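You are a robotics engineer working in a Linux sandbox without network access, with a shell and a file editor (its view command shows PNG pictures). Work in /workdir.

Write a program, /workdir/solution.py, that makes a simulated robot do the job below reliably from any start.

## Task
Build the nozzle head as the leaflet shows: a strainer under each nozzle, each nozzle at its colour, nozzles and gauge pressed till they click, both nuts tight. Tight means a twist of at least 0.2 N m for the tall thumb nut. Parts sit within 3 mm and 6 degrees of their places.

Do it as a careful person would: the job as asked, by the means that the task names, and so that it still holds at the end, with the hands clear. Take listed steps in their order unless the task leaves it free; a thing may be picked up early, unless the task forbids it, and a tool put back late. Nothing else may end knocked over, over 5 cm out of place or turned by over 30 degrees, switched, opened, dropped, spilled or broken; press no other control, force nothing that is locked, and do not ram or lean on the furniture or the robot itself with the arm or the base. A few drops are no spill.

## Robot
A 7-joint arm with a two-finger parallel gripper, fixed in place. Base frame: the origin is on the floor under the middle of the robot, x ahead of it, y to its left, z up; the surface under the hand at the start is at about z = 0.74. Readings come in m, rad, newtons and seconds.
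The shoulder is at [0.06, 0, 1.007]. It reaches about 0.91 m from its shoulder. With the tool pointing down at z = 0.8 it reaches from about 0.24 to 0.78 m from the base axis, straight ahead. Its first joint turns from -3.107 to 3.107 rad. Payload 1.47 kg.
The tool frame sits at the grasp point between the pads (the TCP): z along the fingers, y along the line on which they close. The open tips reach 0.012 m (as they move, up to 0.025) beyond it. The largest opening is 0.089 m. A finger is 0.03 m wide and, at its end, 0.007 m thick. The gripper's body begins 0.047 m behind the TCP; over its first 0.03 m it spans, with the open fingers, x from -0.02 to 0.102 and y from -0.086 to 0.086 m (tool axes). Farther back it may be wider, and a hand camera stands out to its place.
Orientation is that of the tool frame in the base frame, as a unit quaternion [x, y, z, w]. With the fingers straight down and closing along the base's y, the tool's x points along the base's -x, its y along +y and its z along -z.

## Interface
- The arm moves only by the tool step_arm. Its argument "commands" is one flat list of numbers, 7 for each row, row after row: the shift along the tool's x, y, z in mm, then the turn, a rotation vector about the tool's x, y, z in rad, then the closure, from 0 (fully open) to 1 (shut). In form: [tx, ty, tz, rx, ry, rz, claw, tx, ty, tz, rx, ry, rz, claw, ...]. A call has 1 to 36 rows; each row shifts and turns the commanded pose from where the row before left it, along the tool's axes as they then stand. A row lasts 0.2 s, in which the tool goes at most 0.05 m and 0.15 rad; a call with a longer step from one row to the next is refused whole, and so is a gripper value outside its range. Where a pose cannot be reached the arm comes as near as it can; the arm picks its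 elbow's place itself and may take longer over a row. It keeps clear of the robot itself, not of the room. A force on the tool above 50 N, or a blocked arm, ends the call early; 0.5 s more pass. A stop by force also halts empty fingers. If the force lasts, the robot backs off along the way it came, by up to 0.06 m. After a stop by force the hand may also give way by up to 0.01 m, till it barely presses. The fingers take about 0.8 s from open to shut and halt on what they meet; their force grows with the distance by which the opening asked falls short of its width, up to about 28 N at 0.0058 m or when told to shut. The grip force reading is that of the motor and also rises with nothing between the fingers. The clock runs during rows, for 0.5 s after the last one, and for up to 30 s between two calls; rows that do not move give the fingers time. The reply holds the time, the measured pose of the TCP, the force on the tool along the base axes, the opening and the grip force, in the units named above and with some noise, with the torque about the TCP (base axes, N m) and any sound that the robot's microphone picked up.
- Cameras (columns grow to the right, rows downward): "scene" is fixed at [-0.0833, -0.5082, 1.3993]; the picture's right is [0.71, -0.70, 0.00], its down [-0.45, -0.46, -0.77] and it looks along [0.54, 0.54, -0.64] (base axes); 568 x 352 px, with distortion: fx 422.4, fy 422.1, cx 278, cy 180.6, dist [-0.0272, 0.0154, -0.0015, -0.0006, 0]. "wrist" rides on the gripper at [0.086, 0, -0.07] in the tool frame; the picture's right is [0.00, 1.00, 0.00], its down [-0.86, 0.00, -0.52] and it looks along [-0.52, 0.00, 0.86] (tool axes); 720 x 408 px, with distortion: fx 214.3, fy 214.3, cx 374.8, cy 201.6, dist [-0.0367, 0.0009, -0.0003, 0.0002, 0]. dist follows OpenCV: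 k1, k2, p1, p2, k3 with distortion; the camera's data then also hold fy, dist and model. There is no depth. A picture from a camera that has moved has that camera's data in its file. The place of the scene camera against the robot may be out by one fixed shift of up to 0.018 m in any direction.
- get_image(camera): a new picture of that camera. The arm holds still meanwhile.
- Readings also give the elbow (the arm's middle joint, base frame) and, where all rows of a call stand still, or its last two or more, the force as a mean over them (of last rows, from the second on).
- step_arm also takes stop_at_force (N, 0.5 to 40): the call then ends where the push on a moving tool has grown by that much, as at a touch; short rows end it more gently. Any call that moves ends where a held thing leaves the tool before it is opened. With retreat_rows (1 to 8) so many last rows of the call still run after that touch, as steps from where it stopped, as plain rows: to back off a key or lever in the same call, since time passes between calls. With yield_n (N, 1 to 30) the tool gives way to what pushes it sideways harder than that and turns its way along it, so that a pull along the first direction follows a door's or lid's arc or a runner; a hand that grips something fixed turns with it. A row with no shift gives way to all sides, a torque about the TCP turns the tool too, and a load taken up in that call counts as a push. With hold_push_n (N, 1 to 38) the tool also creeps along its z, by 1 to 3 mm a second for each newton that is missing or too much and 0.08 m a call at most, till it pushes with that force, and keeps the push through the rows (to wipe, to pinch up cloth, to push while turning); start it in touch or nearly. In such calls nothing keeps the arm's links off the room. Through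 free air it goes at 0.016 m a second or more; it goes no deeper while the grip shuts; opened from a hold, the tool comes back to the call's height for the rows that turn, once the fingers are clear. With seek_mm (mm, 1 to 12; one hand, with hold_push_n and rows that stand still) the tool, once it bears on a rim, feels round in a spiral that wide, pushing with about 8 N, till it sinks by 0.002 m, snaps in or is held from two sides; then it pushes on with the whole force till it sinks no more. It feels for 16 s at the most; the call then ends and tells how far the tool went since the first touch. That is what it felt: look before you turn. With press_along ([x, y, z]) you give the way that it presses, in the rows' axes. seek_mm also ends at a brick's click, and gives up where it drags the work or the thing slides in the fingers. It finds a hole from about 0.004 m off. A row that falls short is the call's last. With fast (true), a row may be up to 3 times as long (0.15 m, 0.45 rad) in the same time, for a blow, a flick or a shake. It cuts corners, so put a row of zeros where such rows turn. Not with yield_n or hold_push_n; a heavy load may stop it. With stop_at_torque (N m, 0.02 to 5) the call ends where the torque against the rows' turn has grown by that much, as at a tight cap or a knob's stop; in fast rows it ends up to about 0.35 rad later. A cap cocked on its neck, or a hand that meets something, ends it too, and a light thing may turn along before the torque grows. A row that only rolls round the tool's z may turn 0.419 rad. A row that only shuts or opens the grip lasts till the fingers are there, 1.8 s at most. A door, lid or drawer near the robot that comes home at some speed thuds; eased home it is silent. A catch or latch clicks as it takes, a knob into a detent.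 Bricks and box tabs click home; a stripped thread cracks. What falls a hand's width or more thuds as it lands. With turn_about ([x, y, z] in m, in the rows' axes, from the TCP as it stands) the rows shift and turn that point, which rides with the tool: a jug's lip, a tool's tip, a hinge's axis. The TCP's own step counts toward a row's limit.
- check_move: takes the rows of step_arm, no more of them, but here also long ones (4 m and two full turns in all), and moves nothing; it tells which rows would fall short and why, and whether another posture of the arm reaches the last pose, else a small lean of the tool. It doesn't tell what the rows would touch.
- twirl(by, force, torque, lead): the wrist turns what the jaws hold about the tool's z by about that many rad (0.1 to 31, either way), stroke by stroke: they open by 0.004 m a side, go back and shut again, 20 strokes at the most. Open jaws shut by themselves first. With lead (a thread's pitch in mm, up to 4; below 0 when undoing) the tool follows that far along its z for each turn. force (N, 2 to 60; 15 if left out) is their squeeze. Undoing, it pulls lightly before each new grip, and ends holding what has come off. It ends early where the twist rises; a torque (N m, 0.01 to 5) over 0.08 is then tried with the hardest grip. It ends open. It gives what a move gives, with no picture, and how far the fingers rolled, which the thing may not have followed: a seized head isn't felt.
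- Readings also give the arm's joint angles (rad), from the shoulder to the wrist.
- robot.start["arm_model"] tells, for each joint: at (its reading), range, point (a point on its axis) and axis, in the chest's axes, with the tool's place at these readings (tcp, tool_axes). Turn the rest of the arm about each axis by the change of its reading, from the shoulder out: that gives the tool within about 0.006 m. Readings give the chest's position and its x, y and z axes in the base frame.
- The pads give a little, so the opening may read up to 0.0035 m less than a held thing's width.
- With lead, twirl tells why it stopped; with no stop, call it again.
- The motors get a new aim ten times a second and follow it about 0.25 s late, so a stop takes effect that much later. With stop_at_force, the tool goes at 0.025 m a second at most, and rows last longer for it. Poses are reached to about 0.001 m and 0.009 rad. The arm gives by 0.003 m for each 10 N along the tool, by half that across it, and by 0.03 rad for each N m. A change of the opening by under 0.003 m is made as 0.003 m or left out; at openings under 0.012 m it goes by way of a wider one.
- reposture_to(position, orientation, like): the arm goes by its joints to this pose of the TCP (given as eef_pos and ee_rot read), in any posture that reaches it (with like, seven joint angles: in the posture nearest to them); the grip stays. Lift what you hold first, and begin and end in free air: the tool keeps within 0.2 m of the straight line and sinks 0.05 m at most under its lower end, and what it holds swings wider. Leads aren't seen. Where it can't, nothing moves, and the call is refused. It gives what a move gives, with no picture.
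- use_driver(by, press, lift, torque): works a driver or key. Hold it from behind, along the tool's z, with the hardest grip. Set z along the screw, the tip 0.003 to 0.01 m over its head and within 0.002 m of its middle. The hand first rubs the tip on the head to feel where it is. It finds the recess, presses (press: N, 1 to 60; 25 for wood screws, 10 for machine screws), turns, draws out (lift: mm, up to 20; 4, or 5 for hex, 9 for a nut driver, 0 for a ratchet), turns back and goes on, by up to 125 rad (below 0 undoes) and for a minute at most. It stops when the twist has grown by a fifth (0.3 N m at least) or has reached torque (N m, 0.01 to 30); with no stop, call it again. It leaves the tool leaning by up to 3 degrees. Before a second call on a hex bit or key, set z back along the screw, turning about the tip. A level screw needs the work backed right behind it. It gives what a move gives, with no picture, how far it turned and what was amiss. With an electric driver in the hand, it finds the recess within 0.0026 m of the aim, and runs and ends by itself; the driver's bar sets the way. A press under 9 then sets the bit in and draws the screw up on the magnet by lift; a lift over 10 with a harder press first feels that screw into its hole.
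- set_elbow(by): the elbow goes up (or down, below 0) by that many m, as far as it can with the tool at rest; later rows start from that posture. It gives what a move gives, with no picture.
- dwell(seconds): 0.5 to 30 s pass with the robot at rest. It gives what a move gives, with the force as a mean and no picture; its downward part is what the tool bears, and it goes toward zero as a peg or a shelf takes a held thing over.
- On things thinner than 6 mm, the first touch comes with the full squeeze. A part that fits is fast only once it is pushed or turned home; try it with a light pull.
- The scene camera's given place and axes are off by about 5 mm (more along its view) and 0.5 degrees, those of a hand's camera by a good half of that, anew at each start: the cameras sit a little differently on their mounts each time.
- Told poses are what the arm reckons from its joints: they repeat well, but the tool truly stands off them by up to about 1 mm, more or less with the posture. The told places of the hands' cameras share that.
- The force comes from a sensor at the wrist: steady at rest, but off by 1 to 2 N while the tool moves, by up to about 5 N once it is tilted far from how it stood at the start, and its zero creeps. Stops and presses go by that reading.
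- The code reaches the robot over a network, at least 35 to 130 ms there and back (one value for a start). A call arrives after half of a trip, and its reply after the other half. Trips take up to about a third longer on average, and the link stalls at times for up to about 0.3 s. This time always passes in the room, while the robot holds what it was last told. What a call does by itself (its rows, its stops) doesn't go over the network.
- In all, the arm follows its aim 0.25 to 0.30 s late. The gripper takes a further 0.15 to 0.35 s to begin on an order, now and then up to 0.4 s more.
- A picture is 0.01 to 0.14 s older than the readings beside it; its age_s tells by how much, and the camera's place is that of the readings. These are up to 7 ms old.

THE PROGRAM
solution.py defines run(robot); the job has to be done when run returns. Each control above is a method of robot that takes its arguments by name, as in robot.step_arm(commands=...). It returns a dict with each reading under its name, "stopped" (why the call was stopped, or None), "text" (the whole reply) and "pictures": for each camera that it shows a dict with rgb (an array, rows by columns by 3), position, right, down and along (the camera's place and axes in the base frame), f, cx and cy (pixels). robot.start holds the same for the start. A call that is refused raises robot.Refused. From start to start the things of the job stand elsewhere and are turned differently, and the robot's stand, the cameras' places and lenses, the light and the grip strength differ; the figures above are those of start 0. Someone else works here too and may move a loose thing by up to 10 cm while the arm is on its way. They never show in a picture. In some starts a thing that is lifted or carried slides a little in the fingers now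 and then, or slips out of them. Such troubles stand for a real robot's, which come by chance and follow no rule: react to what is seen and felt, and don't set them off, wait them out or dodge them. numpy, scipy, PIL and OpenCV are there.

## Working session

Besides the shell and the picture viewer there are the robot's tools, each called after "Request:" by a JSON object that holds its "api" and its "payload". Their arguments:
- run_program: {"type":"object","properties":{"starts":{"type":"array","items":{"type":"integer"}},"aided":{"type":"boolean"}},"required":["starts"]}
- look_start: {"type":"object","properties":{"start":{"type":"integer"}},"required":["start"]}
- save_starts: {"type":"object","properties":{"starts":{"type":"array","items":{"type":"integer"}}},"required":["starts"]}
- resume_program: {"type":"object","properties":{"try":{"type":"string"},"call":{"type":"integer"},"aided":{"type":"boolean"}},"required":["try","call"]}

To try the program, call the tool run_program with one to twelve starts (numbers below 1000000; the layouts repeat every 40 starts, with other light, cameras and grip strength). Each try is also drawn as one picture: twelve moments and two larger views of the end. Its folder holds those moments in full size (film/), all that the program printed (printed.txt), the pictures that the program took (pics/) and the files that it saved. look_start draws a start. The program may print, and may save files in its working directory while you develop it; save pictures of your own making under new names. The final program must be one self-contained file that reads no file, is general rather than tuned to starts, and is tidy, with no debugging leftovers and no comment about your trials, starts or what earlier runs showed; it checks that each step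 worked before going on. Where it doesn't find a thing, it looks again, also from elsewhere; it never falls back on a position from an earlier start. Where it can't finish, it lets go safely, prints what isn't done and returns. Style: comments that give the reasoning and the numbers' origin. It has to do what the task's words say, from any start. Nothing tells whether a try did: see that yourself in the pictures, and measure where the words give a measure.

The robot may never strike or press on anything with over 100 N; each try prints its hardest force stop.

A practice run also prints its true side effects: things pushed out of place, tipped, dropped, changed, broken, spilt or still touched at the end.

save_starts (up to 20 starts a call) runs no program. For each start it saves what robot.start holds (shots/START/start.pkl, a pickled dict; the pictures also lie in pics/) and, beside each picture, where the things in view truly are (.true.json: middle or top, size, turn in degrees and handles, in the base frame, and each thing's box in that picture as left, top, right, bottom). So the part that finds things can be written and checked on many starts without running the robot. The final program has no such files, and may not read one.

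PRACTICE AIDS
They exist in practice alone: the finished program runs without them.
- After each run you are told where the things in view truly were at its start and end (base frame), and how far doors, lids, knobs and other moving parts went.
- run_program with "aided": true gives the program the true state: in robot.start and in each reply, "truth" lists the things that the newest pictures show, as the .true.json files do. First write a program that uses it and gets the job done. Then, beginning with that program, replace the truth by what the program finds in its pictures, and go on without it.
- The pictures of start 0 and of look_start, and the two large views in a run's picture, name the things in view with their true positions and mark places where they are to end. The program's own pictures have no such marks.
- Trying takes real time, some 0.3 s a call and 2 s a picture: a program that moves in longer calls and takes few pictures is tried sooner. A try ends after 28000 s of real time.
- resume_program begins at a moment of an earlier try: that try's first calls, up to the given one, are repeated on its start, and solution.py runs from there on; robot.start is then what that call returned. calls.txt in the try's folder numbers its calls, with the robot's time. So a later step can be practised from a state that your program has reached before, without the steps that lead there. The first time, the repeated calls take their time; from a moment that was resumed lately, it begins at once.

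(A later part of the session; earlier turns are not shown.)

```bash
cd /workdir; diff -u solution_v6.py solution.py
```

```text
--- solution_v6.py	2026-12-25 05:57:47.039421524 +0000
+++ solution.py	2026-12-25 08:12:41.580664938 +0000
@@ -212,6 +212,7 @@
                                          rod(ANY, 4, 48, 73, x, sharp=False))))
 PLATE = Shape(box(SHADE, (-106, 106), (-18, 18), (0, 7.9), sharp=False), box(DARK, (-106, 106), (-18, 18), (7.9, 8)),
               *(disc(HOLE, 10.75, 8, x) for x in PORTS), *(disc(ANY, 4.5, 8, x) for x in STUDS))
+PLATE_OUTLINE = Shape(box(DARK, (-106, 106), (-18, 18), (0, 8)))
 PLATE_ON_BAR = Shape(*PLATE.solids[:2], *(rod(ANY, 11, 0, 35, x, sharp=False) for x in PORTS),
                      *(rod(ANY, 5, 0, 25, x, sharp=False) for x in STUDS))  # its holes are filled
 LEAFLET = Shape(box(WHITE, (-210, 210), (0, 3), (0, 297)))  # A3, on its lower edge
@@ -263,9 +264,9 @@
                  (TABLE, 1, 0, dots([-218, 218], [5, 15, 25]))]
 
 
-def resting(shape, tilt, height=0.0):
+def resting(shape, tilt, height=0.0, axis=Y):
     """A thing tilted by that angle, on a surface that high, with its middle over the origin."""
-    pose = turn(Y, tilt) @ shift(-shape.middle)
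+    pose = turn(axis, tilt) @ shift(-shape.middle)
     return shift((height - shape.lowest(pose)) * Z) @ pose
 
 
@@ -292,7 +293,7 @@
     seat: np.ndarray = None     # its place in the bar's frame
     offered: bool = False       # whether it has been brought down to its seat, or fell near the bar
     fumbled: bool = False       # whether the last grasp of it failed
-    pinched: bool = False       # whether a pinch was the last means tried to get it clear
+    last_means: str = ""        # by which it was last dislodged, if it has not been carried since
     fitted: bool = False
 
     def looks(self, pose):
@@ -314,7 +315,12 @@
     @property
     def is_stowed(self):
         """Whether it stands in its block or lies on its rest."""
-        return is_upright(self.pose) and 5 < self.level < 13
+        return is_upright(self.pose) and 3 < self.level < 13
+
+    @property
+    def heel(self):
+        """How far the plate leans up on a long edge, from 0 (flat) to 1 (upright); 0 for round parts."""
+        return abs(self.pose[2, 1])
 
     @property
     def middle(self):
@@ -324,7 +330,7 @@
     def parking_tilts(self):
         """The tilts at which it may be let go on the table."""
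         standing = np.unique(np.linspace(-self.topple, self.topple, 13)) if self.topple >= 0 else []
-        lying = [np.arccos(rest[2, 2]) for rest in self.rests if not is_upright(rest)]
+        lying = [np.arccos(rest[2, 2]) for rest in self.rests if self.is_round and not is_upright(rest)]
         if any(rest[2, 2] < -0.99 for rest in self.rests):
             lying += [deg(100), deg(110)]  # from its head it cannot be turned farther; it falls on its side
         return [*standing, *lying, *np.negative(lying)]
@@ -337,7 +343,8 @@
     @property
     def spot(self):
         """The level frame on the table under its middle."""
-        return shift(self.middle * (X + Y)) @ turn(Z, heading(self.pose[:3, 1]) - np.pi / 2)
+        yaw = heading(self.pose[:3, 1]) - np.pi / 2 if self.is_round else heading(self.pose[:3, 0])
+        return shift(self.middle * (X + Y)) @ turn(Z, yaw)
 
 
 def rests(shape, *tilts):
@@ -365,9 +372,11 @@
 
 
 def new_plate():
-    lying = [slip @ resting(PLATE, 0, height) for height in (12, 0) for slip in PORT_SLIPS]
-    return Thing("keeper plate", PLATE, [PLATE_MARKS], lying,
-                 propped=rests(PLATE, -20, -8, 8, 20) + [resting(PLATE, 0, 25)], sure=0.3,
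+    flat = [slip @ resting(PLATE, 0, height) for height in (12, 0) for slip in PORT_SLIPS]
+    propped = rests(PLATE, -20, -8, 8, 20) + [resting(PLATE, 0, 25)]
+    propped += [resting(PLATE, deg(roll), axis=X) for roll in (-28, 28)]  # one long edge on its rest
+    return Thing("keeper plate", PLATE, [PLATE_MARKS], flat + [resting(PLATE, deg(90), axis=X)], propped,
+                 lying=(PLATE, PLATE_OUTLINE), sure=0.3,
                  width=36, shank=(0, 8), floor=-3, slant=deg(11), topple=0.0, seat_z=48, entry=26)
 
 
@@ -653,11 +662,11 @@
         return 0.0, guess @ thing.rests[0]
     if not thing.is_round:
         finals = [refine(look, guess @ rest, views, WIDE_REACHES)
-                  for rest in thing.rests for look in thing.looks(guess)]
+                  for rest in thing.rests for look in thing.looks(rest)]
         if raised or best_of(finals)[0] < 0.5:
             for propped in thing.propped:
                 score, pose = refine(shape, guess @ propped, views, (14, 10, *WIDE_REACHES), "tilt")
-                finals.append((score - 0.15, pose))
+                finals.append((0.8 * score * (shape.lowest(pose) > -4), pose))  # none lies under the table
         return best_of(finals)
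     finals = []
     for rest in thing.rests:
@@ -694,11 +703,12 @@
 
 def calibrate(poses, views):
     """Seen from all sides, the bar tells how the camera truly sits on the hand. Of the poses that
-    the bar may have, the one that fits best is kept. Gives its score and that pose."""
+    the bar may have, the one that fits best is kept. Gives its score and that pose. The camera may
+    be out by 10 mm, which is 20 pixels from this near."""
     camera, fits = views[0].camera, []
     for pose in poses:
         camera.mount = np.eye(4)
-        fits.append((*refine(BAR, pose, views, WIDE_REACHES, "mount"), camera.mount))
+        fits.append((*refine(BAR, pose, views, (24, 20, 16, 13, 10, *WIDE_REACHES), "mount"), camera.mount))
     score, pose, camera.mount = best_of(fits)
     return score, pose
 
@@ -972,6 +982,7 @@
 SPINS = turn(Z, deg(np.arange(0, 360, 15)))
 # Beyond these leans the camera, or the box opposite it, comes down to the table.
 LEANS = deg(np.array([-58, -50, -42, -35, -28, -20, -10, 0, 10, 20, 26, 32]))
+HEELING = 0.25  # past the slope of its cross-section's diagonal, the pads turn a leaning plate on edge
 HEADROOM = Shape(box(ANY, (-110, 166), (-30, 30), (0, 100)))  # the bar with the gauge's top, and a little more
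 
 
@@ -994,6 +1005,7 @@
         self.decoys = []  # taken for parts, but out of the hand's reach
         self.spots = Chart.spots(*np.indices(Chart.SIZE[::-1]))
         self.bare = self.table = self.worktop = np.ones(Chart.SIZE[::-1], bool)
+        self.felt = np.zeros(Chart.SIZE[::-1], np.uint8)
         self.to_clutter = self.to_wall = self.to_edge = np.full(Chart.SIZE[::-1], 999, np.float32)
 
     def things(self, *but):
@@ -1070,7 +1082,14 @@
     def map_clutter(self):
         """Whatever is neither bare table nor a part is kept clear of, too."""
         self.bare = self.bare | self.footprints(self.loose(), 12)
-        self.to_clutter = self.depth(self.bare)
+        self.to_clutter = self.depth(self.bare & (self.felt == 0))
+
+    def note_bump(self, tool, gap):
+        """Where the fingertips were stopped there is clutter, even if it does not show."""
+        for y in np.array([-1, 1]) * (gap / 2 + 3.5):
+            corners = carry(tool, np.array([(x, y, tip_reach(gap)) for x in (-15, 15)]))
+            cv2.polylines(self.felt, [Chart.cells(corners).round().astype(np.int32)], False, 1)
+        self.map_clutter()
 
     def floors(self, thing):
         """The heights on which a thing that was sighted at its pose may truly rest."""
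@@ -1419,38 +1438,43 @@
     def plan_pinch(self, part):
         """The cheapest way to take a part anyhow and put it down in the open just as it lies. One
         that has rolled up against a wall can only be taken by its ends, with the pads' corners."""
-        lean, side, lift = grid(LEANS[2:], np.arange(-16.0, 17, 2), [1.5, 4, 7])
+        give = 0 if part.is_round else 40  # the long plate can be taken that far from its middle
+        lean, side, lift = grid(LEANS[2:], np.arange(-16.0 - give, 17 + give, 2), [1.5, 4, 7])
         height, offers = part.level + lift + 15 * np.abs(np.sin(lean)), []
         for frame in part.spot @ SPINS[::1 if part.is_round and is_upright(part.pose) else 6]:
             left, right = part.extent(np.outer([1, -1], frame[:3, 1]))
             width, tips = left + right, np.stack([side, 0 * side + (left - right) / 2, height], 1)
             picks = frame @ shift(tips) @ hand_down(0, lean)
             x, _, z = carry(inverse(picks), part.middle[None])[:, 0].T
-            missed = np.maximum(np.maximum(np.abs(x) - 15, z) + 3, 0)  # the pads should cover its middle, or nearly
-            picks, more = (picks @ shift(-tip_reach(width) * Z))[missed < 6], (missed + np.abs(lean))[missed < 6]
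+            missed = np.maximum(np.maximum(np.abs(x) - 15 - give, z) + 3, 0)  # the pads should cover its middle
+            more = missed + np.abs(lean) + np.abs(side) * give / 1000
+            picks, more = (picks @ shift(-tip_reach(width) * Z))[missed < 6], more[missed < 6]
             if width + 12 < FULL_GAP:
                 price, joints = self.prices(picks, hand_spheres(width + 12), part, rise=HOVER, room=6.0)
                 price += self.effort(joints) + more
                 pick = picks[price.argmin()]
-                slack = 0.4 * width  # a part that lies askew is turned by the pads, and is then narrower
+                slack = width - 4  # a part that lies askew is turned by the pads, and is then narrower
                 offers.append((price.min(), None, Plan(inverse(part.pose) @ pick, pick, width + 12, width, slack)))
         rest = shift(-part.level * Z) @ inverse(part.spot) @ part.pose
         return self.cheapest(offers, lambda plan, _: self.parking(part, plan, rest))
 
     def plan_shove(self, part):
         """How the shut fingers best push a part a good way into the open: the pose in which they
-        come down beside it and their move from there, or None. They may brush other loose parts."""
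-        world, hand, stroke = self.world, hand_spheres(0), 25 + 0.6 * part.shape.radius
-        bearing, facing, lean, back = grid(deg(np.arange(0, 360, 15 if part.is_round else 90)),
+        come down beside it and their move from there, or None. They may brush other loose parts.
+        A plate that heels is pushed a short way across, by its upper edge, so that it falls flat."""
+        world, hand, heels = self.world, hand_spheres(0), part.heel > HEELING
+        stroke = 40 if heels else 25 + 0.6 * part.shape.radius
+        bearing, facing, lean, back = grid(deg(np.arange(90, 450, 15 if part.is_round else 180 if heels else 90)),
                                            deg(np.arange(0, 360, 90)), deg(np.array([-20, 0, 20])), [12, 22, 32])
         bearing += heading(part.spot[:3, 0])
         ways = turn(Z, bearing)[:, :3, 0]
         tips = place(part.spot) - part.extent(-ways)[:, None] * ways
-        tips[:, 2] = part.level + 3 + 15 * np.abs(np.sin(lean))
+        tips[:, 2] = part.level + 3 + 25 * part.heel + 15 * np.abs(np.sin(lean))
         poses = shift(tips) @ hand_down(bearing + facing, lean) @ shift(-tip_reach(0) * Z)
         starts = shift(-back[:, None] * ways) @ poses
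         price, joints = self.prices(starts, hand, rise=HOVER, room=8.0)
         price += self.effort(joints) + 2 * np.abs(lean) + back / 30 + np.abs(np.cos(facing))
+        price += 20 * np.maximum(-ways @ part.pose[:3, 2] * part.pose[2, 2], 0) * heels  # from its high side
         for ahead in np.linspace(0, stroke, 3):
             price += self.prices(shift(ahead * ways) @ poses, hand, *world.loose(), room=8.0)[0]
             front = part.middle + (ahead + part.extent(ways))[:, None] * ways
@@ -1598,7 +1622,7 @@
         near = self.inspect(world.bar, 4)
         score, world.bar.pose = calibrate(world.bar.pose @ np.vstack([PORT_SLIPS, HALF_TURN @ PORT_SLIPS]), near)
         labels = read_labels(world.bar, near + views) or read_labels(world.bar, self.inspect(world.bar, 6))
-        if score < world.bar.sure or labels is None:
+        if score < 1.5 * world.bar.sure or labels is None:  # all else rests on this fit
             world.bar.pose = world.leaflet.pose = None
             raise Trouble("the bar and its labels do not show clearly")
         world.assign_seats(labels)
@@ -1682,6 +1706,7 @@
         pick, part.pose, part.fumbled = correction @ plan.pick, correction @ part.pose, True
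         blocked = arm.slide_to(shift(0.7 * HOVER * Z) @ pick, touch=6, step=5) or arm.slide_to(pick, touch=5, step=4)
         if blocked and arm.pose[2, 3] - pick[2, 3] > 2.5:
+            self.world.note_bump(arm.pose, arm.gap)
             raise Trouble(f"something is in the way to the {part.name}")
         arm.open_to(0)
         if not self.is_gripping():
@@ -1722,21 +1747,24 @@
         self.travel(shift(HOVER * Z) @ start)
         arm.slide_to(start, touch=4, step=4)
         if arm.pose[2, 3] - start[2, 3] > 3:
+            self.world.note_bump(arm.pose, arm.gap)
             raise Trouble(f"something is in the way beside the {part.name}")
         arm.slide(move, touch=5, step=4)
         arm.slide(HOVER * Z)
         part.pose, part.fumbled = shift(move - 15 * move / length(move)) @ part.pose, False
 
     def dislodge(self, part):
-        """Gets a part away from whatever keeps the fingers from it, by turns with a pinch and a shove."""
+        """Gets a part away from whatever keeps the fingers from it, by turns with a pinch and a shove.
+        For a plate that heels the shove comes first, and nothing else helps if it stands on edge."""
         pinch = self.planner.plan_pinch(part)[1]
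         shove = None if part.is_stowed else self.planner.plan_shove(part)
-        part.pinched = bool(pinch) and not (shove and part.pinched)
-        if part.pinched:
+        if shove and (not pinch or part.last_means == "pinch" or part.heel > (0.95 if part.last_means else HEELING)):
+            part.last_means = "shove"
+            self.shove(part, *shove)
+        elif pinch:
+            part.last_means = "pinch"
             self.take(part, pinch)
             self.set_down(pinch.goal)
-        elif shove:
-            self.shove(part, *shove)
         else:
             if part.fumbled:  # it may be something else after all, so the search goes on without it
                 self.world.decoys.append(replace(part))
@@ -1750,13 +1778,14 @@
         self.find(part)
         price, plan = self.planner.plan_fitting(part)
         detour, staging = self.planner.plan_staging(part) if price > 5 else (np.inf, None)
-        if not (plan or staging) or (part.fumbled and not part.is_stowed):
+        if not (plan or staging) or (part.fumbled and not (part.is_stowed and part.block)):
             self.dislodge(part)
         elif detour + 3 < price:  # a second grasp and look are worth about that much
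             self.take(part, staging)
             self.set_down(staging.goal)
         else:
             self.take(part, plan)
+            part.last_means = ""
             return True
         return False
 
```

```bash
cd /workdir; ps aux | grep -E "python|t106" | head; uptime
```

```text
agent    11642  0.0  0.0   4320  2664 ?        S    08:22   0:00 grep -E python|t106
 08:22:53 up 16:30,  0 users,  load average: 1.00, 0.99, 1.77
```

```bash
cd /workdir; sed -n 1,420p solution.py
```

```text
"""Builds the nozzle head in the leaflet's order: four strainers, four nozzles at their colours, the
keeper plate, two thumb nuts and the gauge.

The hand camera surveys the table, finds the bar, calibrates itself on it and reads its labels. Each
part is then looked at again from near by, stood up or brought nearer if need be, and fitted by feel.
A step counts as done when the part shows on its seat, its click is heard or its torque is reached.
After any trouble the hand is emptied, and the part is looked for anew.
"""

import itertools
import re
from dataclasses import dataclass, replace
from functools import cached_property

import cv2
import numpy as np
from scipy.sparse.csgraph import shortest_path
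from scipy.spatial.transform import Rotation

# ----------------------------------------------------------------------------------------------
# Geometry. Lengths are in mm, in the base frame's axes, from the point of the table's plane that
# lies under the shoulder. A pose is a 4x4 matrix, and most helpers also take stacks of them.
# ----------------------------------------------------------------------------------------------

ORIGIN = np.array([60.0, 0.0, 740.0])
X, Y, Z = np.eye(3)
deg = np.radians


def from_base(metres):
    return 1000.0 * np.asarray(metres) - ORIGIN


def wrap(angle):
    return (angle + np.pi) % (2 * np.pi) - np.pi


def shift(offset):
    offset = np.asarray(offset, float)
    pose = np.tile(np.eye(4), offset.shape[:-1] + (1, 1))
    pose[..., :3, 3] = offset
    return pose


def turn(axis, angle):
    """The pose that turns by the angle (or each of the angles) about a unit axis."""
    skew = np.zeros((4, 4))
    skew[:3, :3] = np.cross(np.eye(3), axis)
    angle = np.asarray(angle, float)[..., None, None]
    return np.eye(4) + np.sin(angle) * skew + (1 - np.cos(angle)) * (skew @ skew)


def place(pose):
    return pose[..., :3, 3]


def heading(vector):
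    return np.arctan2(vector[..., 1], vector[..., 0])


def is_upright(pose):
    """Whether the pose's z axis is vertical, either way up."""
    return abs(pose[2, 2]) > 0.999


def carry(pose, points):
    """Points given in a pose's own frame, as seen from outside."""
    return points @ np.swapaxes(pose[..., :3, :3], -1, -2) + pose[..., None, :3, 3]


def inverse(pose):
    return np.linalg.inv(pose)


def length(vectors):
    return np.linalg.norm(vectors, axis=-1)


def grid(*axes):
    """Every combination of the values, as one flat array for each axis."""
    return [a.ravel() for a in np.meshgrid(*axes, indexing="ij")]


def nudge(pivot, dx, dy, dyaw):
    """A slide over the table, with a turn about the vertical through the pivot."""
    slide = np.stack(np.broadcast_arrays(dx, dy, 0.0), -1)
    return shift(pivot + slide) @ turn(Z, dyaw) @ shift(-pivot)


def hand_down(azimuth, lean=0.0):
    """The tool pointing down, its camera looking toward the azimuth; a positive lean swings the
    fingers that way too, and so brings the camera lower."""
    return turn(Z, azimuth) @ turn(Y, np.pi - np.asarray(lean))


def rod(colour, radius, z0, z1, x=0.0, sharp=True):
    """An upright cylinder. Sharp solids are exact enough for their edges to be measured."""
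    return colour, (x, 0.0, (z0 + z1) / 2), (radius, radius, (z1 - z0) / 2), True, sharp


def disc(colour, radius, z, x=0.0, sharp=True):
    """A thin patch on a face, such as a hole's mouth. Of two, the smaller one shows."""
    return rod(colour, radius, z - 0.1 / radius, z + 0.1 / radius, x, sharp)


def box(colour, xs, ys, zs, sharp=True):
    low, high = np.array([xs, ys, zs], float).T
    return colour, tuple((low + high) / 2), tuple((high - low) / 2), False, sharp


class Shape:
    """A union of coloured boxes and upright cylinders, for both seeing and avoiding a thing."""

    def __init__(self, *solids):
        self.solids = solids
        self.colour, self.centre, self.half, self.round, self.sharp = map(np.array, zip(*solids))
        self.low = (self.centre - self.half).min(0)
        self.high = (self.centre + self.half).max(0)
        self.middle = (self.low + self.high) / 2
        self.radius = length(self.high - self.low) / 2
        self.frame = np.stack(grid(*np.linspace(self.low, self.high, 3).T), 1)  # points of its bounding box

    def joined(self, other, offset):
        return Shape(*self.solids, *((colour, centre + offset, *more) for colour, centre, *more in other.solids))

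    def distance(self, points):
        """The signed distance from points in the shape's frame to its surface."""
        offset = np.abs(points[:, None] - self.centre)
        out = offset - self.half
        radial = np.hypot(offset[..., 0], offset[..., 1]) - self.half[:, 0]
        out[..., 0] = np.where(self.round, radial, out[..., 0])
        out[..., 1] = np.where(self.round, -np.inf, out[..., 1])
        return (length(np.maximum(out, 0)) + np.minimum(out.max(-1), 0)).min(1)

    def cast(self, eye, rays):
        """For rays from the eye: the solid that each meets first (or -1), and after how many
        ray lengths."""
        start = np.reshape(eye, (-1, 1, 3)) - self.centre
        rays = np.where(np.abs(rays) < 1e-9, 1e-9, rays)[:, None]
        halfway, span = -start / rays, self.half / np.abs(rays)
        enter, leave = (halfway - span).max(-1), (halfway + span).min(-1)
        flat = (rays[..., :2] ** 2).sum(-1)
        nearest = -(start * rays)[..., :2].sum(-1) / flat
        chord = nearest ** 2 - ((start[..., :2] ** 2).sum(-1) - self.half[:, 0] ** 2) / flat
        root = np.sqrt(np.maximum(chord, 0))
        enter = np.where(self.round, np.maximum(enter, nearest - root), enter)
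        leave = np.where(self.round, np.minimum(leave, nearest + root), leave)
        enter = np.where(enter < leave, enter, np.inf)
        depth = enter.min(1)
        return np.where(np.isfinite(depth), enter.argmin(1), -1), depth

    def edges(self, eye, spacing):
        """Points on the rims, side outlines and box edges of the sharp solids, with tangents."""
        points, tangents = [], []

        def line(a, b):
            count = int(length(b - a) / (2 * spacing))
            points.append(a + np.outer((np.arange(count) + 0.5) / max(count, 1), b - a))
            tangents.append(np.tile((b - a) / length(b - a), (count, 1)))

        for centre, half, is_round in zip(*(a[self.sharp] for a in (self.centre, self.half, self.round))):
            if is_round:
                angles = np.linspace(0, 2 * np.pi, int(2 * np.pi * half[0] / spacing), endpoint=False)
                spokes = turn(Z, angles)[:, :3, 0]
                for end in (1, -1) if half[2] > 0.1 else (1,):
                    points.append(centre + half[0] * spokes + end * half[2] * Z)
                    tangents.append(np.cross(Z, spokes))
                graze = np.arccos(min(1.0, half[0] / length((eye - centre)[:2])))
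                for spoke in turn(Z, heading(eye - centre) + np.array([graze, -graze]))[:, :3, 0]:
                    line(centre + half * (spoke - Z), centre + half * (spoke + Z))
            else:
                for axis, a, b in itertools.product(range(3), (1, -1), (1, -1)):
                    if np.roll([1, a, b], axis)[2] < 0 and half[2] < 0.1:
                        continue
                    line(centre + half * np.roll([-1, a, b], axis), centre + half * np.roll([1, a, b], axis))
        return np.concatenate(points), np.concatenate(tangents)

    def extent(self, ways):
        """How far the shape stands out from its origin in each of these directions."""
        x, y, z = np.moveaxis(np.abs(ways[..., None, :]) * self.half, -1, 0)
        return (ways @ self.centre.T + np.where(self.round, np.hypot(x, y), x + y) + z).max(-1)

    def lowest(self, pose):
        return pose[..., 2, 3] - self.extent(-pose[..., 2, :3])


# ----------------------------------------------------------------------------------------------
# The things of the job. All sizes were measured in close, calibrated pictures of the hand camera.
# ----------------------------------------------------------------------------------------------

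# A hole may be lighter or darker than its rim. Steel and a dial are white where they face the
# lamps above; elsewhere they take on any shade.
TABLE, DARK, GREY, WHITE, RED, GREEN, BLUE, YELLOW, SHADE, HOLE, ANY, STEEL, DIAL = range(13)
NOZZLE_COLOURS = {"red": RED, "green": GREEN, "blue": BLUE, "yellow": YELLOW}

# The bar's frame: on the table, midway between the ports, x toward the gauge's socket.
PORTS = (-54.0, -18.0, 18.0, 54.0)
STUDS = (-94.0, 94.0)
SOCKET = 146.0
LABEL_Y, LABEL_Z = 22.0, 29.5
HALF_TURN = turn(Z, np.pi)
PORT_SLIPS = shift(np.outer([0, -36, 36], X))  # slid by one port, the bar or the plate looks much the same
BAR = Shape(
    box(DARK, (-110, 166), (-36, 36), (0, 6.3)),
    box(SHADE, (-110, 166), (-22, 22), (6.3, 41.4), sharp=False), box(GREY, (-110, 166), (-22, 22), (41.4, 41.5)),
    box(YELLOW, (-126, -110), (-8, 8), (17, 33), sharp=False),
    box(RED, (-132, -126), (-7, 7), (18, 32), sharp=False),
    rod(YELLOW, 10, 41.5, 59, SOCKET), disc(DARK, 4.7, 59, SOCKET),
    *(solid for x in PORTS for solid in (rod(GREY, 8.3, 41.5, 46.2, x, sharp=False),
                                         disc(WHITE, 8.3, 46.2, x), disc(DARK, 6.25, 46.2, x))),
    *(solid for x in STUDS for solid in (rod(ANY, 7.5, 41.5, 48, x, sharp=False),
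                                         rod(ANY, 4, 48, 73, x, sharp=False))))
PLATE = Shape(box(SHADE, (-106, 106), (-18, 18), (0, 7.9), sharp=False), box(DARK, (-106, 106), (-18, 18), (7.9, 8)),
              *(disc(HOLE, 10.75, 8, x) for x in PORTS), *(disc(ANY, 4.5, 8, x) for x in STUDS))
PLATE_OUTLINE = Shape(box(DARK, (-106, 106), (-18, 18), (0, 8)))
PLATE_ON_BAR = Shape(*PLATE.solids[:2], *(rod(ANY, 11, 0, 35, x, sharp=False) for x in PORTS),
                     *(rod(ANY, 5, 0, 25, x, sharp=False) for x in STUDS))  # its holes are filled
LEAFLET = Shape(box(WHITE, (-210, 210), (0, 3), (0, 297)))  # A3, on its lower edge
LEAFLET_LEAN = turn(X, deg(-27))
LEAFLET_BULK = Shape(box(ANY, (-213, 213), (-3, 175), (0, 300)))  # with the prop behind it
LEAFLET_OUTLINE = np.vstack([np.stack(grid(np.linspace(-216, 216, 15), [0], np.linspace(-3, 303, 11)), 1),
                             np.stack(grid(np.linspace(-216, 216, 15), [175], [88]), 1)])  # and the prop's foot

# Round parts stand on their frame's origin, the way up in which they are fitted.
STRAINER = Shape(rod(WHITE, 5.8, 0, 4.5), rod(DARK, 5.6, 4.5, 21.5), rod(WHITE, 5.8, 21.5, 26),
                 disc(DARK, 3.7, 0), disc(DARK, 3.7, 26))
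# A bright mesh shows as white where it faces the lamps; against something dark, only the top shows.
STRAINER_BRIGHT = Shape(rod(WHITE, 5.8, 0, 26), *STRAINER.solids[3:])
STRAINER_TOP = Shape(rod(ANY, 5.6, 0, 21.5), STRAINER.solids[2], STRAINER.solids[4])
NUT = Shape(rod(YELLOW, 8.3, 0, 15), rod(YELLOW, 13.2, 15, 26), disc(DARK, 4.2, 26), disc(DARK, 4.2, 0))
GAUGE = Shape(rod(YELLOW, 4, 0, 16), rod(YELLOW, 7.5, 16, 23), rod(STEEL, 20, 23, 39),
              disc(DIAL, 19.9, 39, sharp=False), disc(DIAL, 19.9, 23, sharp=False))


def nozzle_shape(colour, neck):
    return Shape(rod(colour, 13, 0, 5.5), rod(colour, 10, 5.5, 28.5), disc(ANY, 8.5, 0),
                 rod(neck, 4, 28.5, 35), rod(WHITE, 2.5, 35, 41))


def dots(xs, ys):
    return np.stack(grid(xs, ys), 1).astype(float)


def ring(radius):
    return radius * turn(Z, deg(np.arange(0, 360, 45)))[:, :2, 0]


def blob(colour, z, radius, weight=1.0):
    """Marks for a patch of colour of about that radius, with none of it around."""
    return [(colour, weight, z, ring(0.6 * radius)), (colour, -weight, z, ring(1.5 * radius + 5))]


# Marks tell Chart.peaks how a thing looks from above: colour, weight, height and points in plan
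# about its middle. The bar's hold with or without the plate on it.
BAR_MARKS = [(TABLE, -1, 20, dots(np.linspace(-117, 139, 8), [-20, 20])),
             (TABLE, 1, 0, dots(np.linspace(-117, 139, 6), [-48, 48])),
             (WHITE, 0.5, 40, dots([103, 113, 143], [-15, 15])),
             (YELLOW, 1, 52, dots([123, 135], [-6, 6])), (YELLOW, 0.5, 20, dots([-138, -133], [0]))]
PLATE_MARKS = [(DARK, 1, 14, dots(np.linspace(-100, 100, 11), [-12, 12])),
               (DARK, -0.7, 14, dots(np.linspace(-100, 100, 6), [-25, 25])),
               (DARK, -0.3, 14, dots([-115, 115], [-10, 10]))]
LEAFLET_MARKS = [(TABLE, -1.5, 0, dots(np.linspace(-204, 204, 9), [5, 30, 70])),
                 (TABLE, 1, 0, dots(np.linspace(-204, 204, 9), [-6])),
                 (TABLE, 1, 0, dots([-218, 218], [5, 15, 25]))]


def resting(shape, tilt, height=0.0, axis=Y):
    """A thing tilted by that angle, on a surface that high, with its middle over the origin."""
    pose = turn(axis, tilt) @ shift(-shape.middle)
    return shift((height - shape.lowest(pose)) * Z) @ pose


@dataclass(eq=False)
class Thing:
    name: str
    shape: Shape
    marks: list = ()            # one set for each way in which it can show on a chart
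    rests: list = ()            # the poses in which it comes to rest
    propped: list = ()          # poses in which it may roughly lie if it falls on something
    standing: tuple = ()        # how it can look when it stands, if not just like its shape
    lying: tuple = ()           # and when it lies
    reversible: bool = False    # whether its two ends are alike
    sure: float = 0.4           # the least score that counts as seen from near by
    width: float = 0.0          # between the pads
    shank: tuple = ()           # the stretch of its axis where it is that wide
    floor: float = 1.5          # the fingers keep above this height on it while it is fitted
    slant: float = 0.0          # how far the hand may lean while it is fitted
    topple: float = -1.0        # up to this tilt it rights itself when let go on the table
    seat_z: float = 0.0         # its height on the bar once fitted
    entry: float = 0.0          # how far above that it can first touch
    block: float = 0.0          # the height of the block in which it may stand
    pose: np.ndarray = None     # where it was last seen
    seat: np.ndarray = None     # its place in the bar's frame
    offered: bool = False       # whether it has been brought down to its seat, or fell near the bar
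    fumbled: bool = False       # whether the last grasp of it failed
    last_means: str = ""        # by which it was last dislodged, if it has not been carried since
    fitted: bool = False

    def looks(self, pose):
        return (self.standing if is_upright(pose) else self.lying) or (self.shape,)

    def extent(self, ways):
        """How far it stands out from its middle in each of these directions."""
        ways = ways @ self.pose[:3, :3]
        return self.shape.extent(ways) - ways @ self.shape.middle

    @property
    def is_round(self):
        return self.shape.round.all()

    @property
    def is_polished(self):
        return STEEL in self.shape.colour

    @property
    def is_stowed(self):
        """Whether it stands in its block or lies on its rest."""
        return is_upright(self.pose) and 3 < self.level < 13

    @property
    def heel(self):
        """How far the plate leans up on a long edge, from 0 (flat) to 1 (upright); 0 for round parts."""
        return abs(self.pose[2, 1])

    @property
    def middle(self):
        return carry(self.pose, self.shape.middle[None])[0]

    @property
    def parking_tilts(self):
        """The tilts at which it may be let go on the table."""
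        standing = np.unique(np.linspace(-self.topple, self.topple, 13)) if self.topple >= 0 else []
        lying = [np.arccos(rest[2, 2]) for rest in self.rests if self.is_round and not is_upright(rest)]
        if any(rest[2, 2] < -0.99 for rest in self.rests):
            lying += [deg(100), deg(110)]  # from its head it cannot be turned farther; it falls on its side
        return [*standing, *lying, *np.negative(lying)]

    @property
    def level(self):
        """The height of its lowest point."""
        return self.shape.lowest(self.pose)

    @property
    def spot(self):
        """The level frame on the table under its middle."""
        yaw = heading(self.pose[:3, 1]) - np.pi / 2 if self.is_round else heading(self.pose[:3, 0])
        return shift(self.middle * (X + Y)) @ turn(Z, yaw)


def rests(shape, *tilts):
    return [resting(shape, deg(tilt)) for tilt in tilts]


# A strainer stands on the table or 8 mm up in its block, and the gauge's block holds it as high.
# The odd tilts are those at which two rims touch the table. A part topples when its middle passes
# over the rim of its foot: 24 degrees for a strainer, 27 for a nut, 35 for a nozzle, and the
# gauge on its thin stem at once; a third is kept in hand.

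def new_strainer():
    marks = [blob(WHITE, 26, 5.8) + blob(TABLE, 14, 5, -0.5),                   # standing on the table
             blob(WHITE, 34, 5.8) + [(DARK, 0.4, 16, ring(16))],                # in its block
             blob(TABLE, 6, 7, -1)]                                             # lying
    return Thing("strainer", STRAINER, marks, rests(STRAINER, 0, 90) + [resting(STRAINER, 0, 8)],
                 standing=(STRAINER, STRAINER_TOP), lying=(STRAINER, STRAINER_BRIGHT), reversible=True, sure=0.32,
                 width=11.6, shank=(0, 26), floor=15, slant=deg(36), topple=deg(16), seat_z=34, entry=12, block=16)


def new_nozzle(name):
    shape, standing = (nozzle_shape(NOZZLE_COLOURS[name], neck) for neck in (WHITE, ANY))  # the neck is steel
    return Thing(name + " nozzle", shape, [blob(NOZZLE_COLOURS[name], 14, 11)], rests(shape, 0, 97),
                 standing=(standing,), sure=0.5, width=20, shank=(5.5, 28.5), topple=deg(23), seat_z=42.3, entry=18)


def new_plate():
    flat = [slip @ resting(PLATE, 0, height) for height in (12, 0) for slip in PORT_SLIPS]
    propped = rests(PLATE, -20, -8, 8, 20) + [resting(PLATE, 0, 25)]
    propped += [resting(PLATE, deg(roll), axis=X) for roll in (-28, 28)]  # one long edge on its rest
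    return Thing("keeper plate", PLATE, [PLATE_MARKS], flat + [resting(PLATE, deg(90), axis=X)], propped,
                 lying=(PLATE, PLATE_OUTLINE), sure=0.3,
                 width=36, shank=(0, 8), floor=-3, slant=deg(11), topple=0.0, seat_z=48, entry=26)


def new_nut():
    return Thing("thumb nut", NUT, [blob(YELLOW, 20, 13)], rests(NUT, 0, 73, 90, 180), sure=0.5,
                 width=26.4, shank=(15, 26), floor=5, topple=deg(18), seat_z=56, entry=17)


def new_gauge():
    return Thing("gauge", GAUGE, [blob(WHITE, 40, 18), blob(WHITE, 26, 14)],
                 rests(GAUGE, 0, 55.5, 90, 180) + [resting(GAUGE, 0, 8)], sure=0.4,
                 width=40, shank=(23, 39), slant=deg(59), seat_z=46, entry=13, block=22)

# ----------------------------------------------------------------------------------------------
# Seeing
# ----------------------------------------------------------------------------------------------

# Typical RGB against the table's, where there is one. Only the direction of the change across an
# edge is used.
SWATCHES = np.array([(1, 1, 1), (0.25, 0.28, 0.38), (0.95, 1.05, 1.35), (1.3, 1.4, 1.7), (1.1, 0.3, 0.3),
                     (0.25, 0.7, 0.45), (0.2, 0.5, 1.2), (1.2, 0.95, 0.35), (0.15, 0.1, 0.03), *[(np.nan,) * 3] * 4])


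def tone_of(rgb):
    """For each pixel: log(R/G), log(B/G) and its log brightness."""
    logs = np.log(rgb.astype(np.float32) + 4)  # the 4 keeps grain in the blacks from looking coloured
    return np.stack([logs[..., 0] - logs[..., 1], logs[..., 2] - logs[..., 1], logs.mean(-1)], -1)


def ramp(values, zero, one):
    return np.clip((values - zero) / (one - zero), 0, 1)


def colours_of(red, blue, light):
    """How much each pixel is of each colour, from 0 to 1. The three parts of the tone come less
    the table's, which takes out the camera's cast and exposure. The ramps span the gaps between
    the tones that the parts show, lit and shaded. Brass pales where it is brightly lit."""
    lit = ramp(light, -2.4, -1.9)
    white = ramp(light + 2 * blue, 0.05, 0.35) * ramp(blue, -0.02, 0.05) * ramp(np.abs(red), 0.3, 0.2)
    return {TABLE: (ramp(np.abs(red - 0.01), 0.10, 0.05) * ramp(np.abs(blue + 0.04), 0.14, 0.09)
                    * ramp(np.abs(light + 0.2), 0.7, 0.45)),
```

```bash
cd /workdir; sed -n 420,800p solution.py
```

```text
                    * ramp(np.abs(light + 0.2), 0.7, 0.45)),
            DARK: ramp(light, -0.25, -0.85),
            WHITE: white,
            RED: ramp(red + 0.45 * np.minimum(blue, 0), 0.3, 0.55) * ramp(light, -2.8, -2.3),
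            GREEN: ramp(red, -0.25, -0.45) * ramp(blue, 0.25, 0.1) * lit,
            BLUE: ramp(blue, 0.33, 0.5) * ramp(red, -0.1, -0.25) * lit,
            YELLOW: (ramp(0.5 * light - blue, 0.17, 0.33) * ramp(blue, -0.04, -0.12)
                     * ramp(np.abs(red - 0.15), 0.35, 0.25))}


def sample(image, pixels):
    """The image at any array of pixel positions; 0 outside it."""
    flat = np.clip(pixels, -9, 9999).astype(np.float32).reshape(-1, pixels.shape[-2], 2)
    values = cv2.remap(image, flat, None, cv2.INTER_LINEAR)
    return values.reshape(pixels.shape[:-1] + image.shape[2:]).astype(np.float32)


class Camera:
    """What all pictures of the hand camera share: its true seat on the mount, and the table's hue."""

    def __init__(self):
        self.mount, self.table_hue, self.table_light = np.eye(4), None, None

    def learn_table(self, views):
        """The table is the yellowest of the large areas: start among the pixels with least blue
        and move to the nearest peak of hues."""
        tones = np.concatenate([tone_of(view.rgb[::4, ::4])[view.clear[::4, ::4] > 0] for view in views])
        hues = tones[tones[:, 2] > 4.3, :2]
        self.table_hue = np.median(hues[hues[:, 1] < np.percentile(hues[:, 1], 25)], 0)
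        for _ in range(10):
            self.table_hue = hues[length(hues - self.table_hue) < 0.05].mean(0)
        self.table_light = np.median(tones[length(tones[:, :2] - self.table_hue) < 0.04, 2])


class View:
    """One picture, undistorted and split into colours. `blind` holds spheres that block the view."""

    def __init__(self, camera, picture, blind):
        self.camera = camera
        self.lens = np.array([[picture["f"], 0, picture["cx"]], [0, picture["fy"], picture["cy"]], [0, 0, 1.0]])
        self.told = shift(from_base(picture["position"]))
        self.told[:3, :3] = np.array([picture["right"], picture["down"], picture["along"]]).T
        height, width = picture["rgb"].shape[:2]
        maps = cv2.initUndistortRectifyMap(self.lens, np.array(picture["dist"]), None, self.lens,
                                           (width, height), cv2.CV_32FC1)
        self.rgb = cv2.remap(picture["rgb"], *maps, cv2.INTER_CUBIC)

        self.clear = np.zeros((height, width), np.uint8)
        self.clear[2:int(0.85 * height), 2:-2] = 255  # the gripper's body fills the last rows
        for *centre, radius in blind[carry(inverse(self.pose), blind[:, :3])[:, 2] > 15]:
            self.hide(centre + (radius + 2.5) * BALL)
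        self.past_hand = self.clear.copy()

    @cached_property
    def colours(self):
        """The share of each colour in each pixel. The exposure is read off the table."""
        camera, tone = self.camera, tone_of(self.rgb)
        tone[..., :2] -= camera.table_hue
        on_table = (length(tone[..., :2]) < 0.04) & (np.abs(tone[..., 2] - camera.table_light) < 0.5)
        tone[..., 2] -= np.median(tone[on_table, 2]) if on_table.mean() > 0.05 else camera.table_light
        return {colour: (255 * share).astype(np.uint8) for colour, share in colours_of(*cv2.split(tone)).items()}

    @property
    def pose(self):
        return self.told @ self.camera.mount

    def project(self, points, mount=None):
        local = carry(inverse(self.pose if mount is None else self.told @ mount), points) @ self.lens.T
        return local[..., :2] / np.maximum(local[..., 2:], 1e-3)

    def hide(self, points):
        """Rules out the pixels that a convex body with these points covers."""
        ahead = points[carry(inverse(self.pose), points)[:, 2] > 12]
        if len(ahead) > 2:
            cv2.fillConvexPoly(self.clear, cv2.convexHull(self.project(ahead).astype(np.int32)), 0)

    def sees(self, points):
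        return sample(self.clear, self.project(points)) / 255

    def edges(self, shape, pose, reach):
        """Looks for the shape's visible colour edges within `reach` pixels of where they should be.
        Gives the shape's points, the picture's normals and pixels for them, and weights."""
        eye = place(inverse(pose) @ self.pose)
        points, tangents = shape.edges(eye, 1.5)
        across = np.cross(points - eye, tangents)
        across *= 0.5 / length(across)[:, None]
        before, after = (shape.cast(eye, points + side * across - eye)[0] for side in (-1, 1))
        colour = np.append(shape.colour, TABLE)
        keep = (colour[before] != colour[after]) & (colour[before] != ANY) & (colour[after] != ANY)
        keep &= shape.cast(eye, points - eye)[1] > 1 - 1.0 / length(points - eye)
        keep &= sample(self.past_hand, self.project(carry(pose, points))) > 254
        if keep.sum() < 2:
            return np.zeros((0, 3)), np.zeros((0, 2)), np.zeros((0, 2)), np.zeros(0)
        points, tangents, across = points[keep], tangents[keep], across[keep]
        change = SWATCHES[colour[after[keep]]] - SWATCHES[colour[before[keep]]]

        pixels = self.project(carry(pose, points))
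        along = self.project(carry(pose, points + 0.1 * tangents)) - pixels
        along /= length(along)[:, None] + 1e-9
        normals = along[:, ::-1] * [1, -1]
        normals *= np.sign(((self.project(carry(pose, points + across)) - pixels) * normals).sum(1))[:, None]
        steps = np.arange(-reach - 1, reach + 1.01, 0.5)
        line = pixels[:, None] + steps[:, None] * normals[:, None]
        profile = sum(sample(self.rgb, line + k * along[:, None]) for k in (-1, 0, 1)) / 3
        rise = profile[:, 2:] - profile[:, :-2]
        slope = (rise * (change / length(change)[:, None])[:, None]).sum(2)
        slope = np.where(np.isnan(slope), length(rise), slope)
        left, middle, right, steps = slope[:, :-2], slope[:, 1:-1], slope[:, 2:], steps[2:-2]
        peaks = np.where((middle >= left) & (middle > right), middle, 0)
        best = np.arange(len(points)), (peaks * np.exp(-0.5 * (steps / reach) ** 2)).argmax(1)
        bend = np.minimum(left[best] - 2 * middle[best] + right[best], -1e-6)
        offsets = steps[best[1]] + np.clip(0.25 * (left[best] - right[best]) / bend, -0.5, 0.5)
        # Grain alone gives slopes of a few grey levels a pixel; a clean edge gives 30 and more.
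        return points, normals, pixels + offsets[:, None] * normals, np.clip((peaks[best] - 6) / 24, 0, 1)


BALL = np.array([d / length(np.array(d)) for d in itertools.product((-1, 0, 1), repeat=3) if any(d)])
WIDE_REACHES = (8, 6, 4, 3, 2, 1.5, 1.5)


def refine(shape, pose, views, reaches=(4, 3, 2, 1.5, 1.5), also=None):
    """Slides and turns a thing on the table until its edges lie on those in the pictures (robust
    Gauss-Newton). It can also fit the thing's height and "tilt", or the camera's "mount". Gives a
    score and the pose. The score is the share of the edges that were found within a pixel, taken in
    the direction in which it is least: a long thing that is slid along itself still matches most."""
    camera, pivot = views[0].camera, carry(pose, shape.middle[None])[0]
    more = {None: [], "tilt": [1, 1, 10, 0.15, 0.1, 0.01], "mount": [4, 4, 4, 0.01, 0.01, 0.01]}[also]
    spread = np.array([5, 5, max(0.05, 5 / shape.radius), *more])
    first_mount, values = camera.mount, np.zeros(len(spread))

    def unpack(values):
        moved, change = nudge(pivot, *values[:3]) @ pose, np.eye(4)
        if also:
            change[:3, 3], change[:3, :3] = values[3:6], Rotation.from_rotvec(values[6:]).as_matrix()
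        return (moved @ change, first_mount) if also == "tilt" else (moved, first_mount @ change)

    def misses(values):
        moved, mount = unpack(values)
        return np.concatenate([((view.project(carry(moved, points), mount) - pixels) * normals).sum(1)
                               for view, (points, normals, pixels, _) in zip(views, marks)])

    for reach in reaches:
        marks = [view.edges(shape, unpack(values)[0], reach) for view in views]
        strength, miss = np.concatenate([mark[3] for mark in marks]), misses(values)
        rates = np.array([(misses(values + 0.01 * unit) - miss) / 0.01 for unit in np.diag(spread)]).T
        step = np.zeros(len(spread))
        for softness in reach * np.array([2, 1, 0.5, 0.3, 0.3, 0.3, 0.3]):
            weights = strength / (1 + ((miss + rates @ step) / softness) ** 2) ** 2
            step = np.linalg.solve((rates.T * weights) @ rates + np.eye(len(spread)),
                                   -(rates.T * weights) @ miss - values / spread)
        values = values + step * spread
        camera.mount = unpack(values)[1]
    found = (strength > 0.2) & (np.abs(misses(values)) < 1)
    moves = rates[:, :2 if shape.round.all() else 3]
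    # The 250 stands for about ten more edges that were not found, so that a few prove nothing.
    shares = np.linalg.solve(moves.T @ moves + 250 * np.eye(moves.shape[1]), (moves.T * found) @ moves)
    return np.linalg.eigvals(shares).real.min(), unpack(values)[0]


def template(shape, eye, up):
    """How a round part stands out, seen from the eye: points in its frame and, for each colour,
    weights that are positive on its solids of that colour and negative just around them."""
    sight = shape.middle - eye
    across = np.cross(sight, Z + 1e-4 * X)
    axes = np.array([across, np.cross(across, sight)])
    axes /= length(axes)[:, None]
    half = np.abs((shape.frame - shape.middle) @ axes.T).max(0) + 3
    spacing = np.sqrt(half.prod() * 4 / 1100)
    u, v = (np.arange(-h, h, spacing) for h in half)
    points = shape.middle + np.stack(grid(u, v), 1) @ axes
    solid, depth = shape.cast(eye, points - eye)
    colour = np.append(shape.colour, TABLE)[solid]
    shiny = colour >= STEEL
    if shiny.any():
        hits = eye + (points[shiny] - eye) * depth[shiny, None]
        colour[shiny] = np.where(shape.distance(hits + up) > 0.4, WHITE, ANY)
    solid[colour == ANY] = -1
    weights, total = {}, 1e-6
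    for index in np.unique(solid[solid >= 0]):
        inside = solid == index
        own = colour[inside][0]
        near = cv2.dilate(inside.reshape(len(u), -1).astype(np.uint8), np.ones((5, 5), np.uint8)).ravel() > 0
        around = near & (colour != own) & (colour != ANY)
        # By the root of the area, so that a tip or a hole still has a say beside a large body.
        say = np.sqrt(inside.sum())
        weights[own] = weights.get(own, 0) + say * (inside / inside.sum() - around / max(around.sum(), 1))
        total += say
    return points, {colour: w / total for colour, w in weights.items()}


def likeness(shape, pose, view, moves):
    """How well the picture shows the part in its pose, after each of some small moves; 1 at best."""
    points, weights = template(shape, place(inverse(pose) @ view.pose), pose[2, :3])
    pixels = view.project(carry(moves @ pose, points))
    return sum((sample(view.colours[colour], pixels) @ w for colour, w in weights.items()), np.zeros(len(moves))) / 255


def align(part, pose, views, steps, rise=False, span=1):
    """Climbs to the best mean likeness by sliding the part (up to `span` steps at a time), turning
    it if it lies and, with rise, raising or lowering it. Of three views the worst is left out, as
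    something may be in the way."""
    shape, score = part.shape, 0.0
    for step in steps:
        slides, spread = step * np.arange(-span, span + 1), step * np.array([-1, 0, 1])
        dx, dy, dz, dyaw = grid(slides, slides, spread if rise else [0],
                                [0] if is_upright(pose) else spread / shape.radius)
        moves = shift(np.outer(dz, Z)) @ nudge(carry(pose, shape.middle[None])[0], dx, dy, dyaw)
        scores = np.array([[likeness(look, pose, view, moves) for view in views] for look in part.looks(pose)])
        scores = np.sort(scores, 1)[:, int(len(views) == 3):].mean(1).max(0)
        score, pose = scores.max(), moves[scores.argmax()] @ pose
    return score, pose


def settle(part, pose, views, rise=False):
    """The score and pose of a round part that should show within a few mm of that pose. Colours
    alone tell little about polished steel, or about a strainer that lies in its own shadow, so
    there the edges have half the say."""
    score, pose = align(part, pose, views, (2, 2, 1, 1, 0.5, 0.5, 0.25), rise)
    if part.is_polished or (part.shape is STRAINER and not is_upright(pose)):
        share, pose = refine(part.shape, pose, views)
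        score = (score + share) / 2
    return score, pose


def best_views(views, points, count):
    """The nearest views that show these points well."""
    shares = np.array([view.sees(points).mean() for view in views])
    costs = np.array([length(place(view.pose) - points.mean(0)) for view in views]) / (shares + 1e-3) ** 3
    return [views[k] for k in np.argsort(costs)[:count] if shares[k] > 0.1 and costs[k] < 4 * costs.min()]


def best_of(finds):
    return max(finds, key=lambda find: find[0])


def recognise(thing, guess, views):
    """The best account of the pictures near a guess, over all the ways in which the thing can
    rest: a score and a pose. The guess is a level frame under the thing's middle. If it lies above
    the table, the height is fitted too, and that freedom costs some of the score."""
    shape, raised = thing.shape, guess[2, 3] > 1
    views = best_views(views, carry(guess @ thing.rests[0], shape.frame), 3 + thing.is_polished)
    if not views:
        return 0.0, guess @ thing.rests[0]
    if not thing.is_round:
        finals = [refine(look, guess @ rest, views, WIDE_REACHES)
                  for rest in thing.rests for look in thing.looks(rest)]
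        if raised or best_of(finals)[0] < 0.5:
            for propped in thing.propped:
                score, pose = refine(shape, guess @ propped, views, (14, 10, *WIDE_REACHES), "tilt")
                finals.append((0.8 * score * (shape.lowest(pose) > -4), pose))  # none lies under the table
        return best_of(finals)
    finals = []
    for rest in thing.rests:
        if is_upright(rest):
            tries = [align(thing, guess @ rest, views, [shape.radius / 7], span=6)]
        else:
            tries = [align(thing, guess @ turn(Z, yaw) @ rest, views, shape.radius / np.array([4, 4, 4, 8, 12]))
                     for yaw in deg(np.arange(0, 180 if thing.reversible else 360, 30))]
        for _, pose in sorted(tries, key=lambda find: -find[0])[:2]:
            score, pose = settle(thing, pose, views, raised)
            finals.append((score - raised * (0.2 if is_upright(rest) else 0.1), pose))  # what falls seldom stands
    return best_of(finals)


def follow(thing, pose, view):
    """The score and pose of a thing that should show within a few mm of that pose."""
    if thing.is_round and not thing.is_polished:
        return settle(thing, pose, [view])
    return best_of(refine(look, pose, [view]) for look in thing.looks(pose))


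def seat_score(part, pose, view):
    """How well the picture shows a part on the bar in just that pose."""
    if part.shape is STRAINER:
        # An empty port has the same colours as a strainer's end. Only the strainer has its white ring
        # all round so small a hole, and at least twice as bright as that.
        ends = shift(np.stack(grid(*[np.arange(-1.5, 1.6, 0.5)] * 2, [26]), 1)) @ pose
        hole, rim = (tone_of(sample(view.rgb, view.project(carry(ends, np.c_[ring(radius), np.zeros(8)]))))[..., 2]
                     for radius in (2, 4.75))
        return part.sure * (rim - hole).min(1).max() / np.log(2)
    score, seen = follow(part, pose, view) if part.is_round else refine(PLATE_ON_BAR, pose, [view], (2, 1.5, 1.5))
    return score * (length((place(seen) - place(pose))[:2]) < 2.5)


def calibrate(poses, views):
    """Seen from all sides, the bar tells how the camera truly sits on the hand. Of the poses that
    the bar may have, the one that fits best is kept. Gives its score and that pose. The camera may
    be out by 10 mm, which is 20 pixels from this near."""
    camera, fits = views[0].camera, []
    for pose in poses:
        camera.mount = np.eye(4)
        fits.append((*refine(BAR, pose, views, (24, 20, 16, 13, 10, *WIDE_REACHES), "mount"), camera.mount))
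    score, pose, camera.mount = best_of(fits)
    return score, pose


def read_labels(bar, views):
    """The colours of the labels on the bar's flank, port by port, or None if they are in doubt."""
    votes = np.zeros((len(PORTS), len(NOZZLE_COLOURS)))
    for view, side in itertools.product(views, (-1, 1)):
        eye = place(inverse(bar.pose) @ view.pose)
        for port, x in enumerate(PORTS):
            if side * eye[1] - LABEL_Y > 0.15 * length(eye - x * X):
                patch = np.stack(grid(x + np.arange(-10, 11, 2), [side * LABEL_Y], LABEL_Z + np.arange(-3, 4)), 1)
                points = carry(bar.pose, patch)
                votes[port] += [(sample(view.colours[colour], view.project(points)) * view.sees(points)).mean() / 255
                                for colour in NOZZLE_COLOURS.values()]
    orders = sorted(itertools.permutations(range(len(PORTS))), key=lambda order: -np.trace(votes[:, order]))
    best, next_best = (np.trace(votes[:, order]) for order in orders[:2])
    return [list(NOZZLE_COLOURS)[k] for k in orders[0]] if best - next_best > 0.3 + 0.1 * best else None


class Chart:
    """Pictures laid over each other on level planes. What truly lies in a plane falls on the same
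    cell in all of them; the rest is smeared."""
    CELL = 2.5
    LOW, HIGH = np.array([-300.0, -750.0]), np.array([950.0, 950.0])
    SIZE = tuple(((HIGH - LOW) / CELL).astype(int))

    def __init__(self, views):
        self.views, self.layers = views, {}

    @classmethod
    def spots(cls, rows, columns):
        return np.stack([cls.LOW[0] + cls.CELL * columns, cls.LOW[1] + cls.CELL * rows, 0.0 * rows], -1)

    @classmethod
    def cells(cls, points):
        return (points[..., :2] - cls.LOW) / cls.CELL

    @classmethod
    def warp(cls, view, image, z):
        plane = np.array([[cls.CELL, 0, cls.LOW[0]], [0, cls.CELL, cls.LOW[1]], [0, 0, z], [0, 0, 1]])
        to_pixel = view.lens @ inverse(view.pose)[:3] @ plane
        warped = cv2.warpPerspective(image, to_pixel, cls.SIZE, flags=cv2.INTER_LINEAR | cv2.WARP_INVERSE_MAP)
        return warped.astype(np.float32) / 255

    @classmethod
    def nearness(cls, view):
        """How much a view has to say about each cell: most under the camera, nothing behind it."""
        x, y = (cls.LOW[k] + cls.CELL * np.arange(cls.SIZE[k], dtype=np.float32) - view.pose[k, 3] for k in (0, 1))
        x, y, height = x[None].astype(np.float32), y[:, None].astype(np.float32), float(view.pose[2, 3])
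        a, b, c = view.pose[:3, 2].tolist()
        return (a * x + b * y > c * height) * (200 ** 2 / (x * x + y * y + height ** 2)) ** 2

    def layer(self, colour, z):
        if (colour, z) not in self.layers:
            total, weight = 0.0, 1e-4
            for view in self.views:
                say = self.warp(view, view.clear, z) * self.nearness(view)
                total, weight = total + say * self.warp(view, view.colours[colour], z), weight + say
            self.layers[colour, z] = total / weight
        return self.layers[colour, z]

    def peaks(self, marks, floor, allowed, count, apart, yaws):
        """The best of the allowed places for a thing with these marks, as level frames on a floor
        of that height."""
        best, best_yaw = np.full(self.SIZE[::-1], -9, np.float32), np.zeros(self.SIZE[::-1])
        pad = int(max(length(points).max() for *_, points in marks) / self.CELL) + 2
        padded = [np.pad(cv2.blur(self.layer(colour, floor + z), (3, 3)), pad) * (weight / len(points))
                  for colour, weight, z, points in marks]
        for yaw in yaws:
            score = np.zeros_like(best)
            for layer, (*_, points) in zip(padded, marks):
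                for i, j in pad + np.round(points @ turn(Z, yaw)[:2, :2].T / self.CELL).astype(int):
                    score += layer[j:j + self.SIZE[1], i:i + self.SIZE[0]]
            best_yaw[score > best] = yaw
            best = np.maximum(best, score)
        best[~allowed], found = -9, []
        while len(found) < count and best.max() > 0.1:
            row, column = np.unravel_index(best.argmax(), best.shape)
            found.append(shift(self.spots(row, column) + floor * Z) @ turn(Z, best_yaw[row, column]))
            cv2.circle(best, (int(column), int(row)), int(apart / self.CELL), -9, -1)
        return found


# ----------------------------------------------------------------------------------------------
# The arm
# ----------------------------------------------------------------------------------------------

FULL_GAP = 88.8
```

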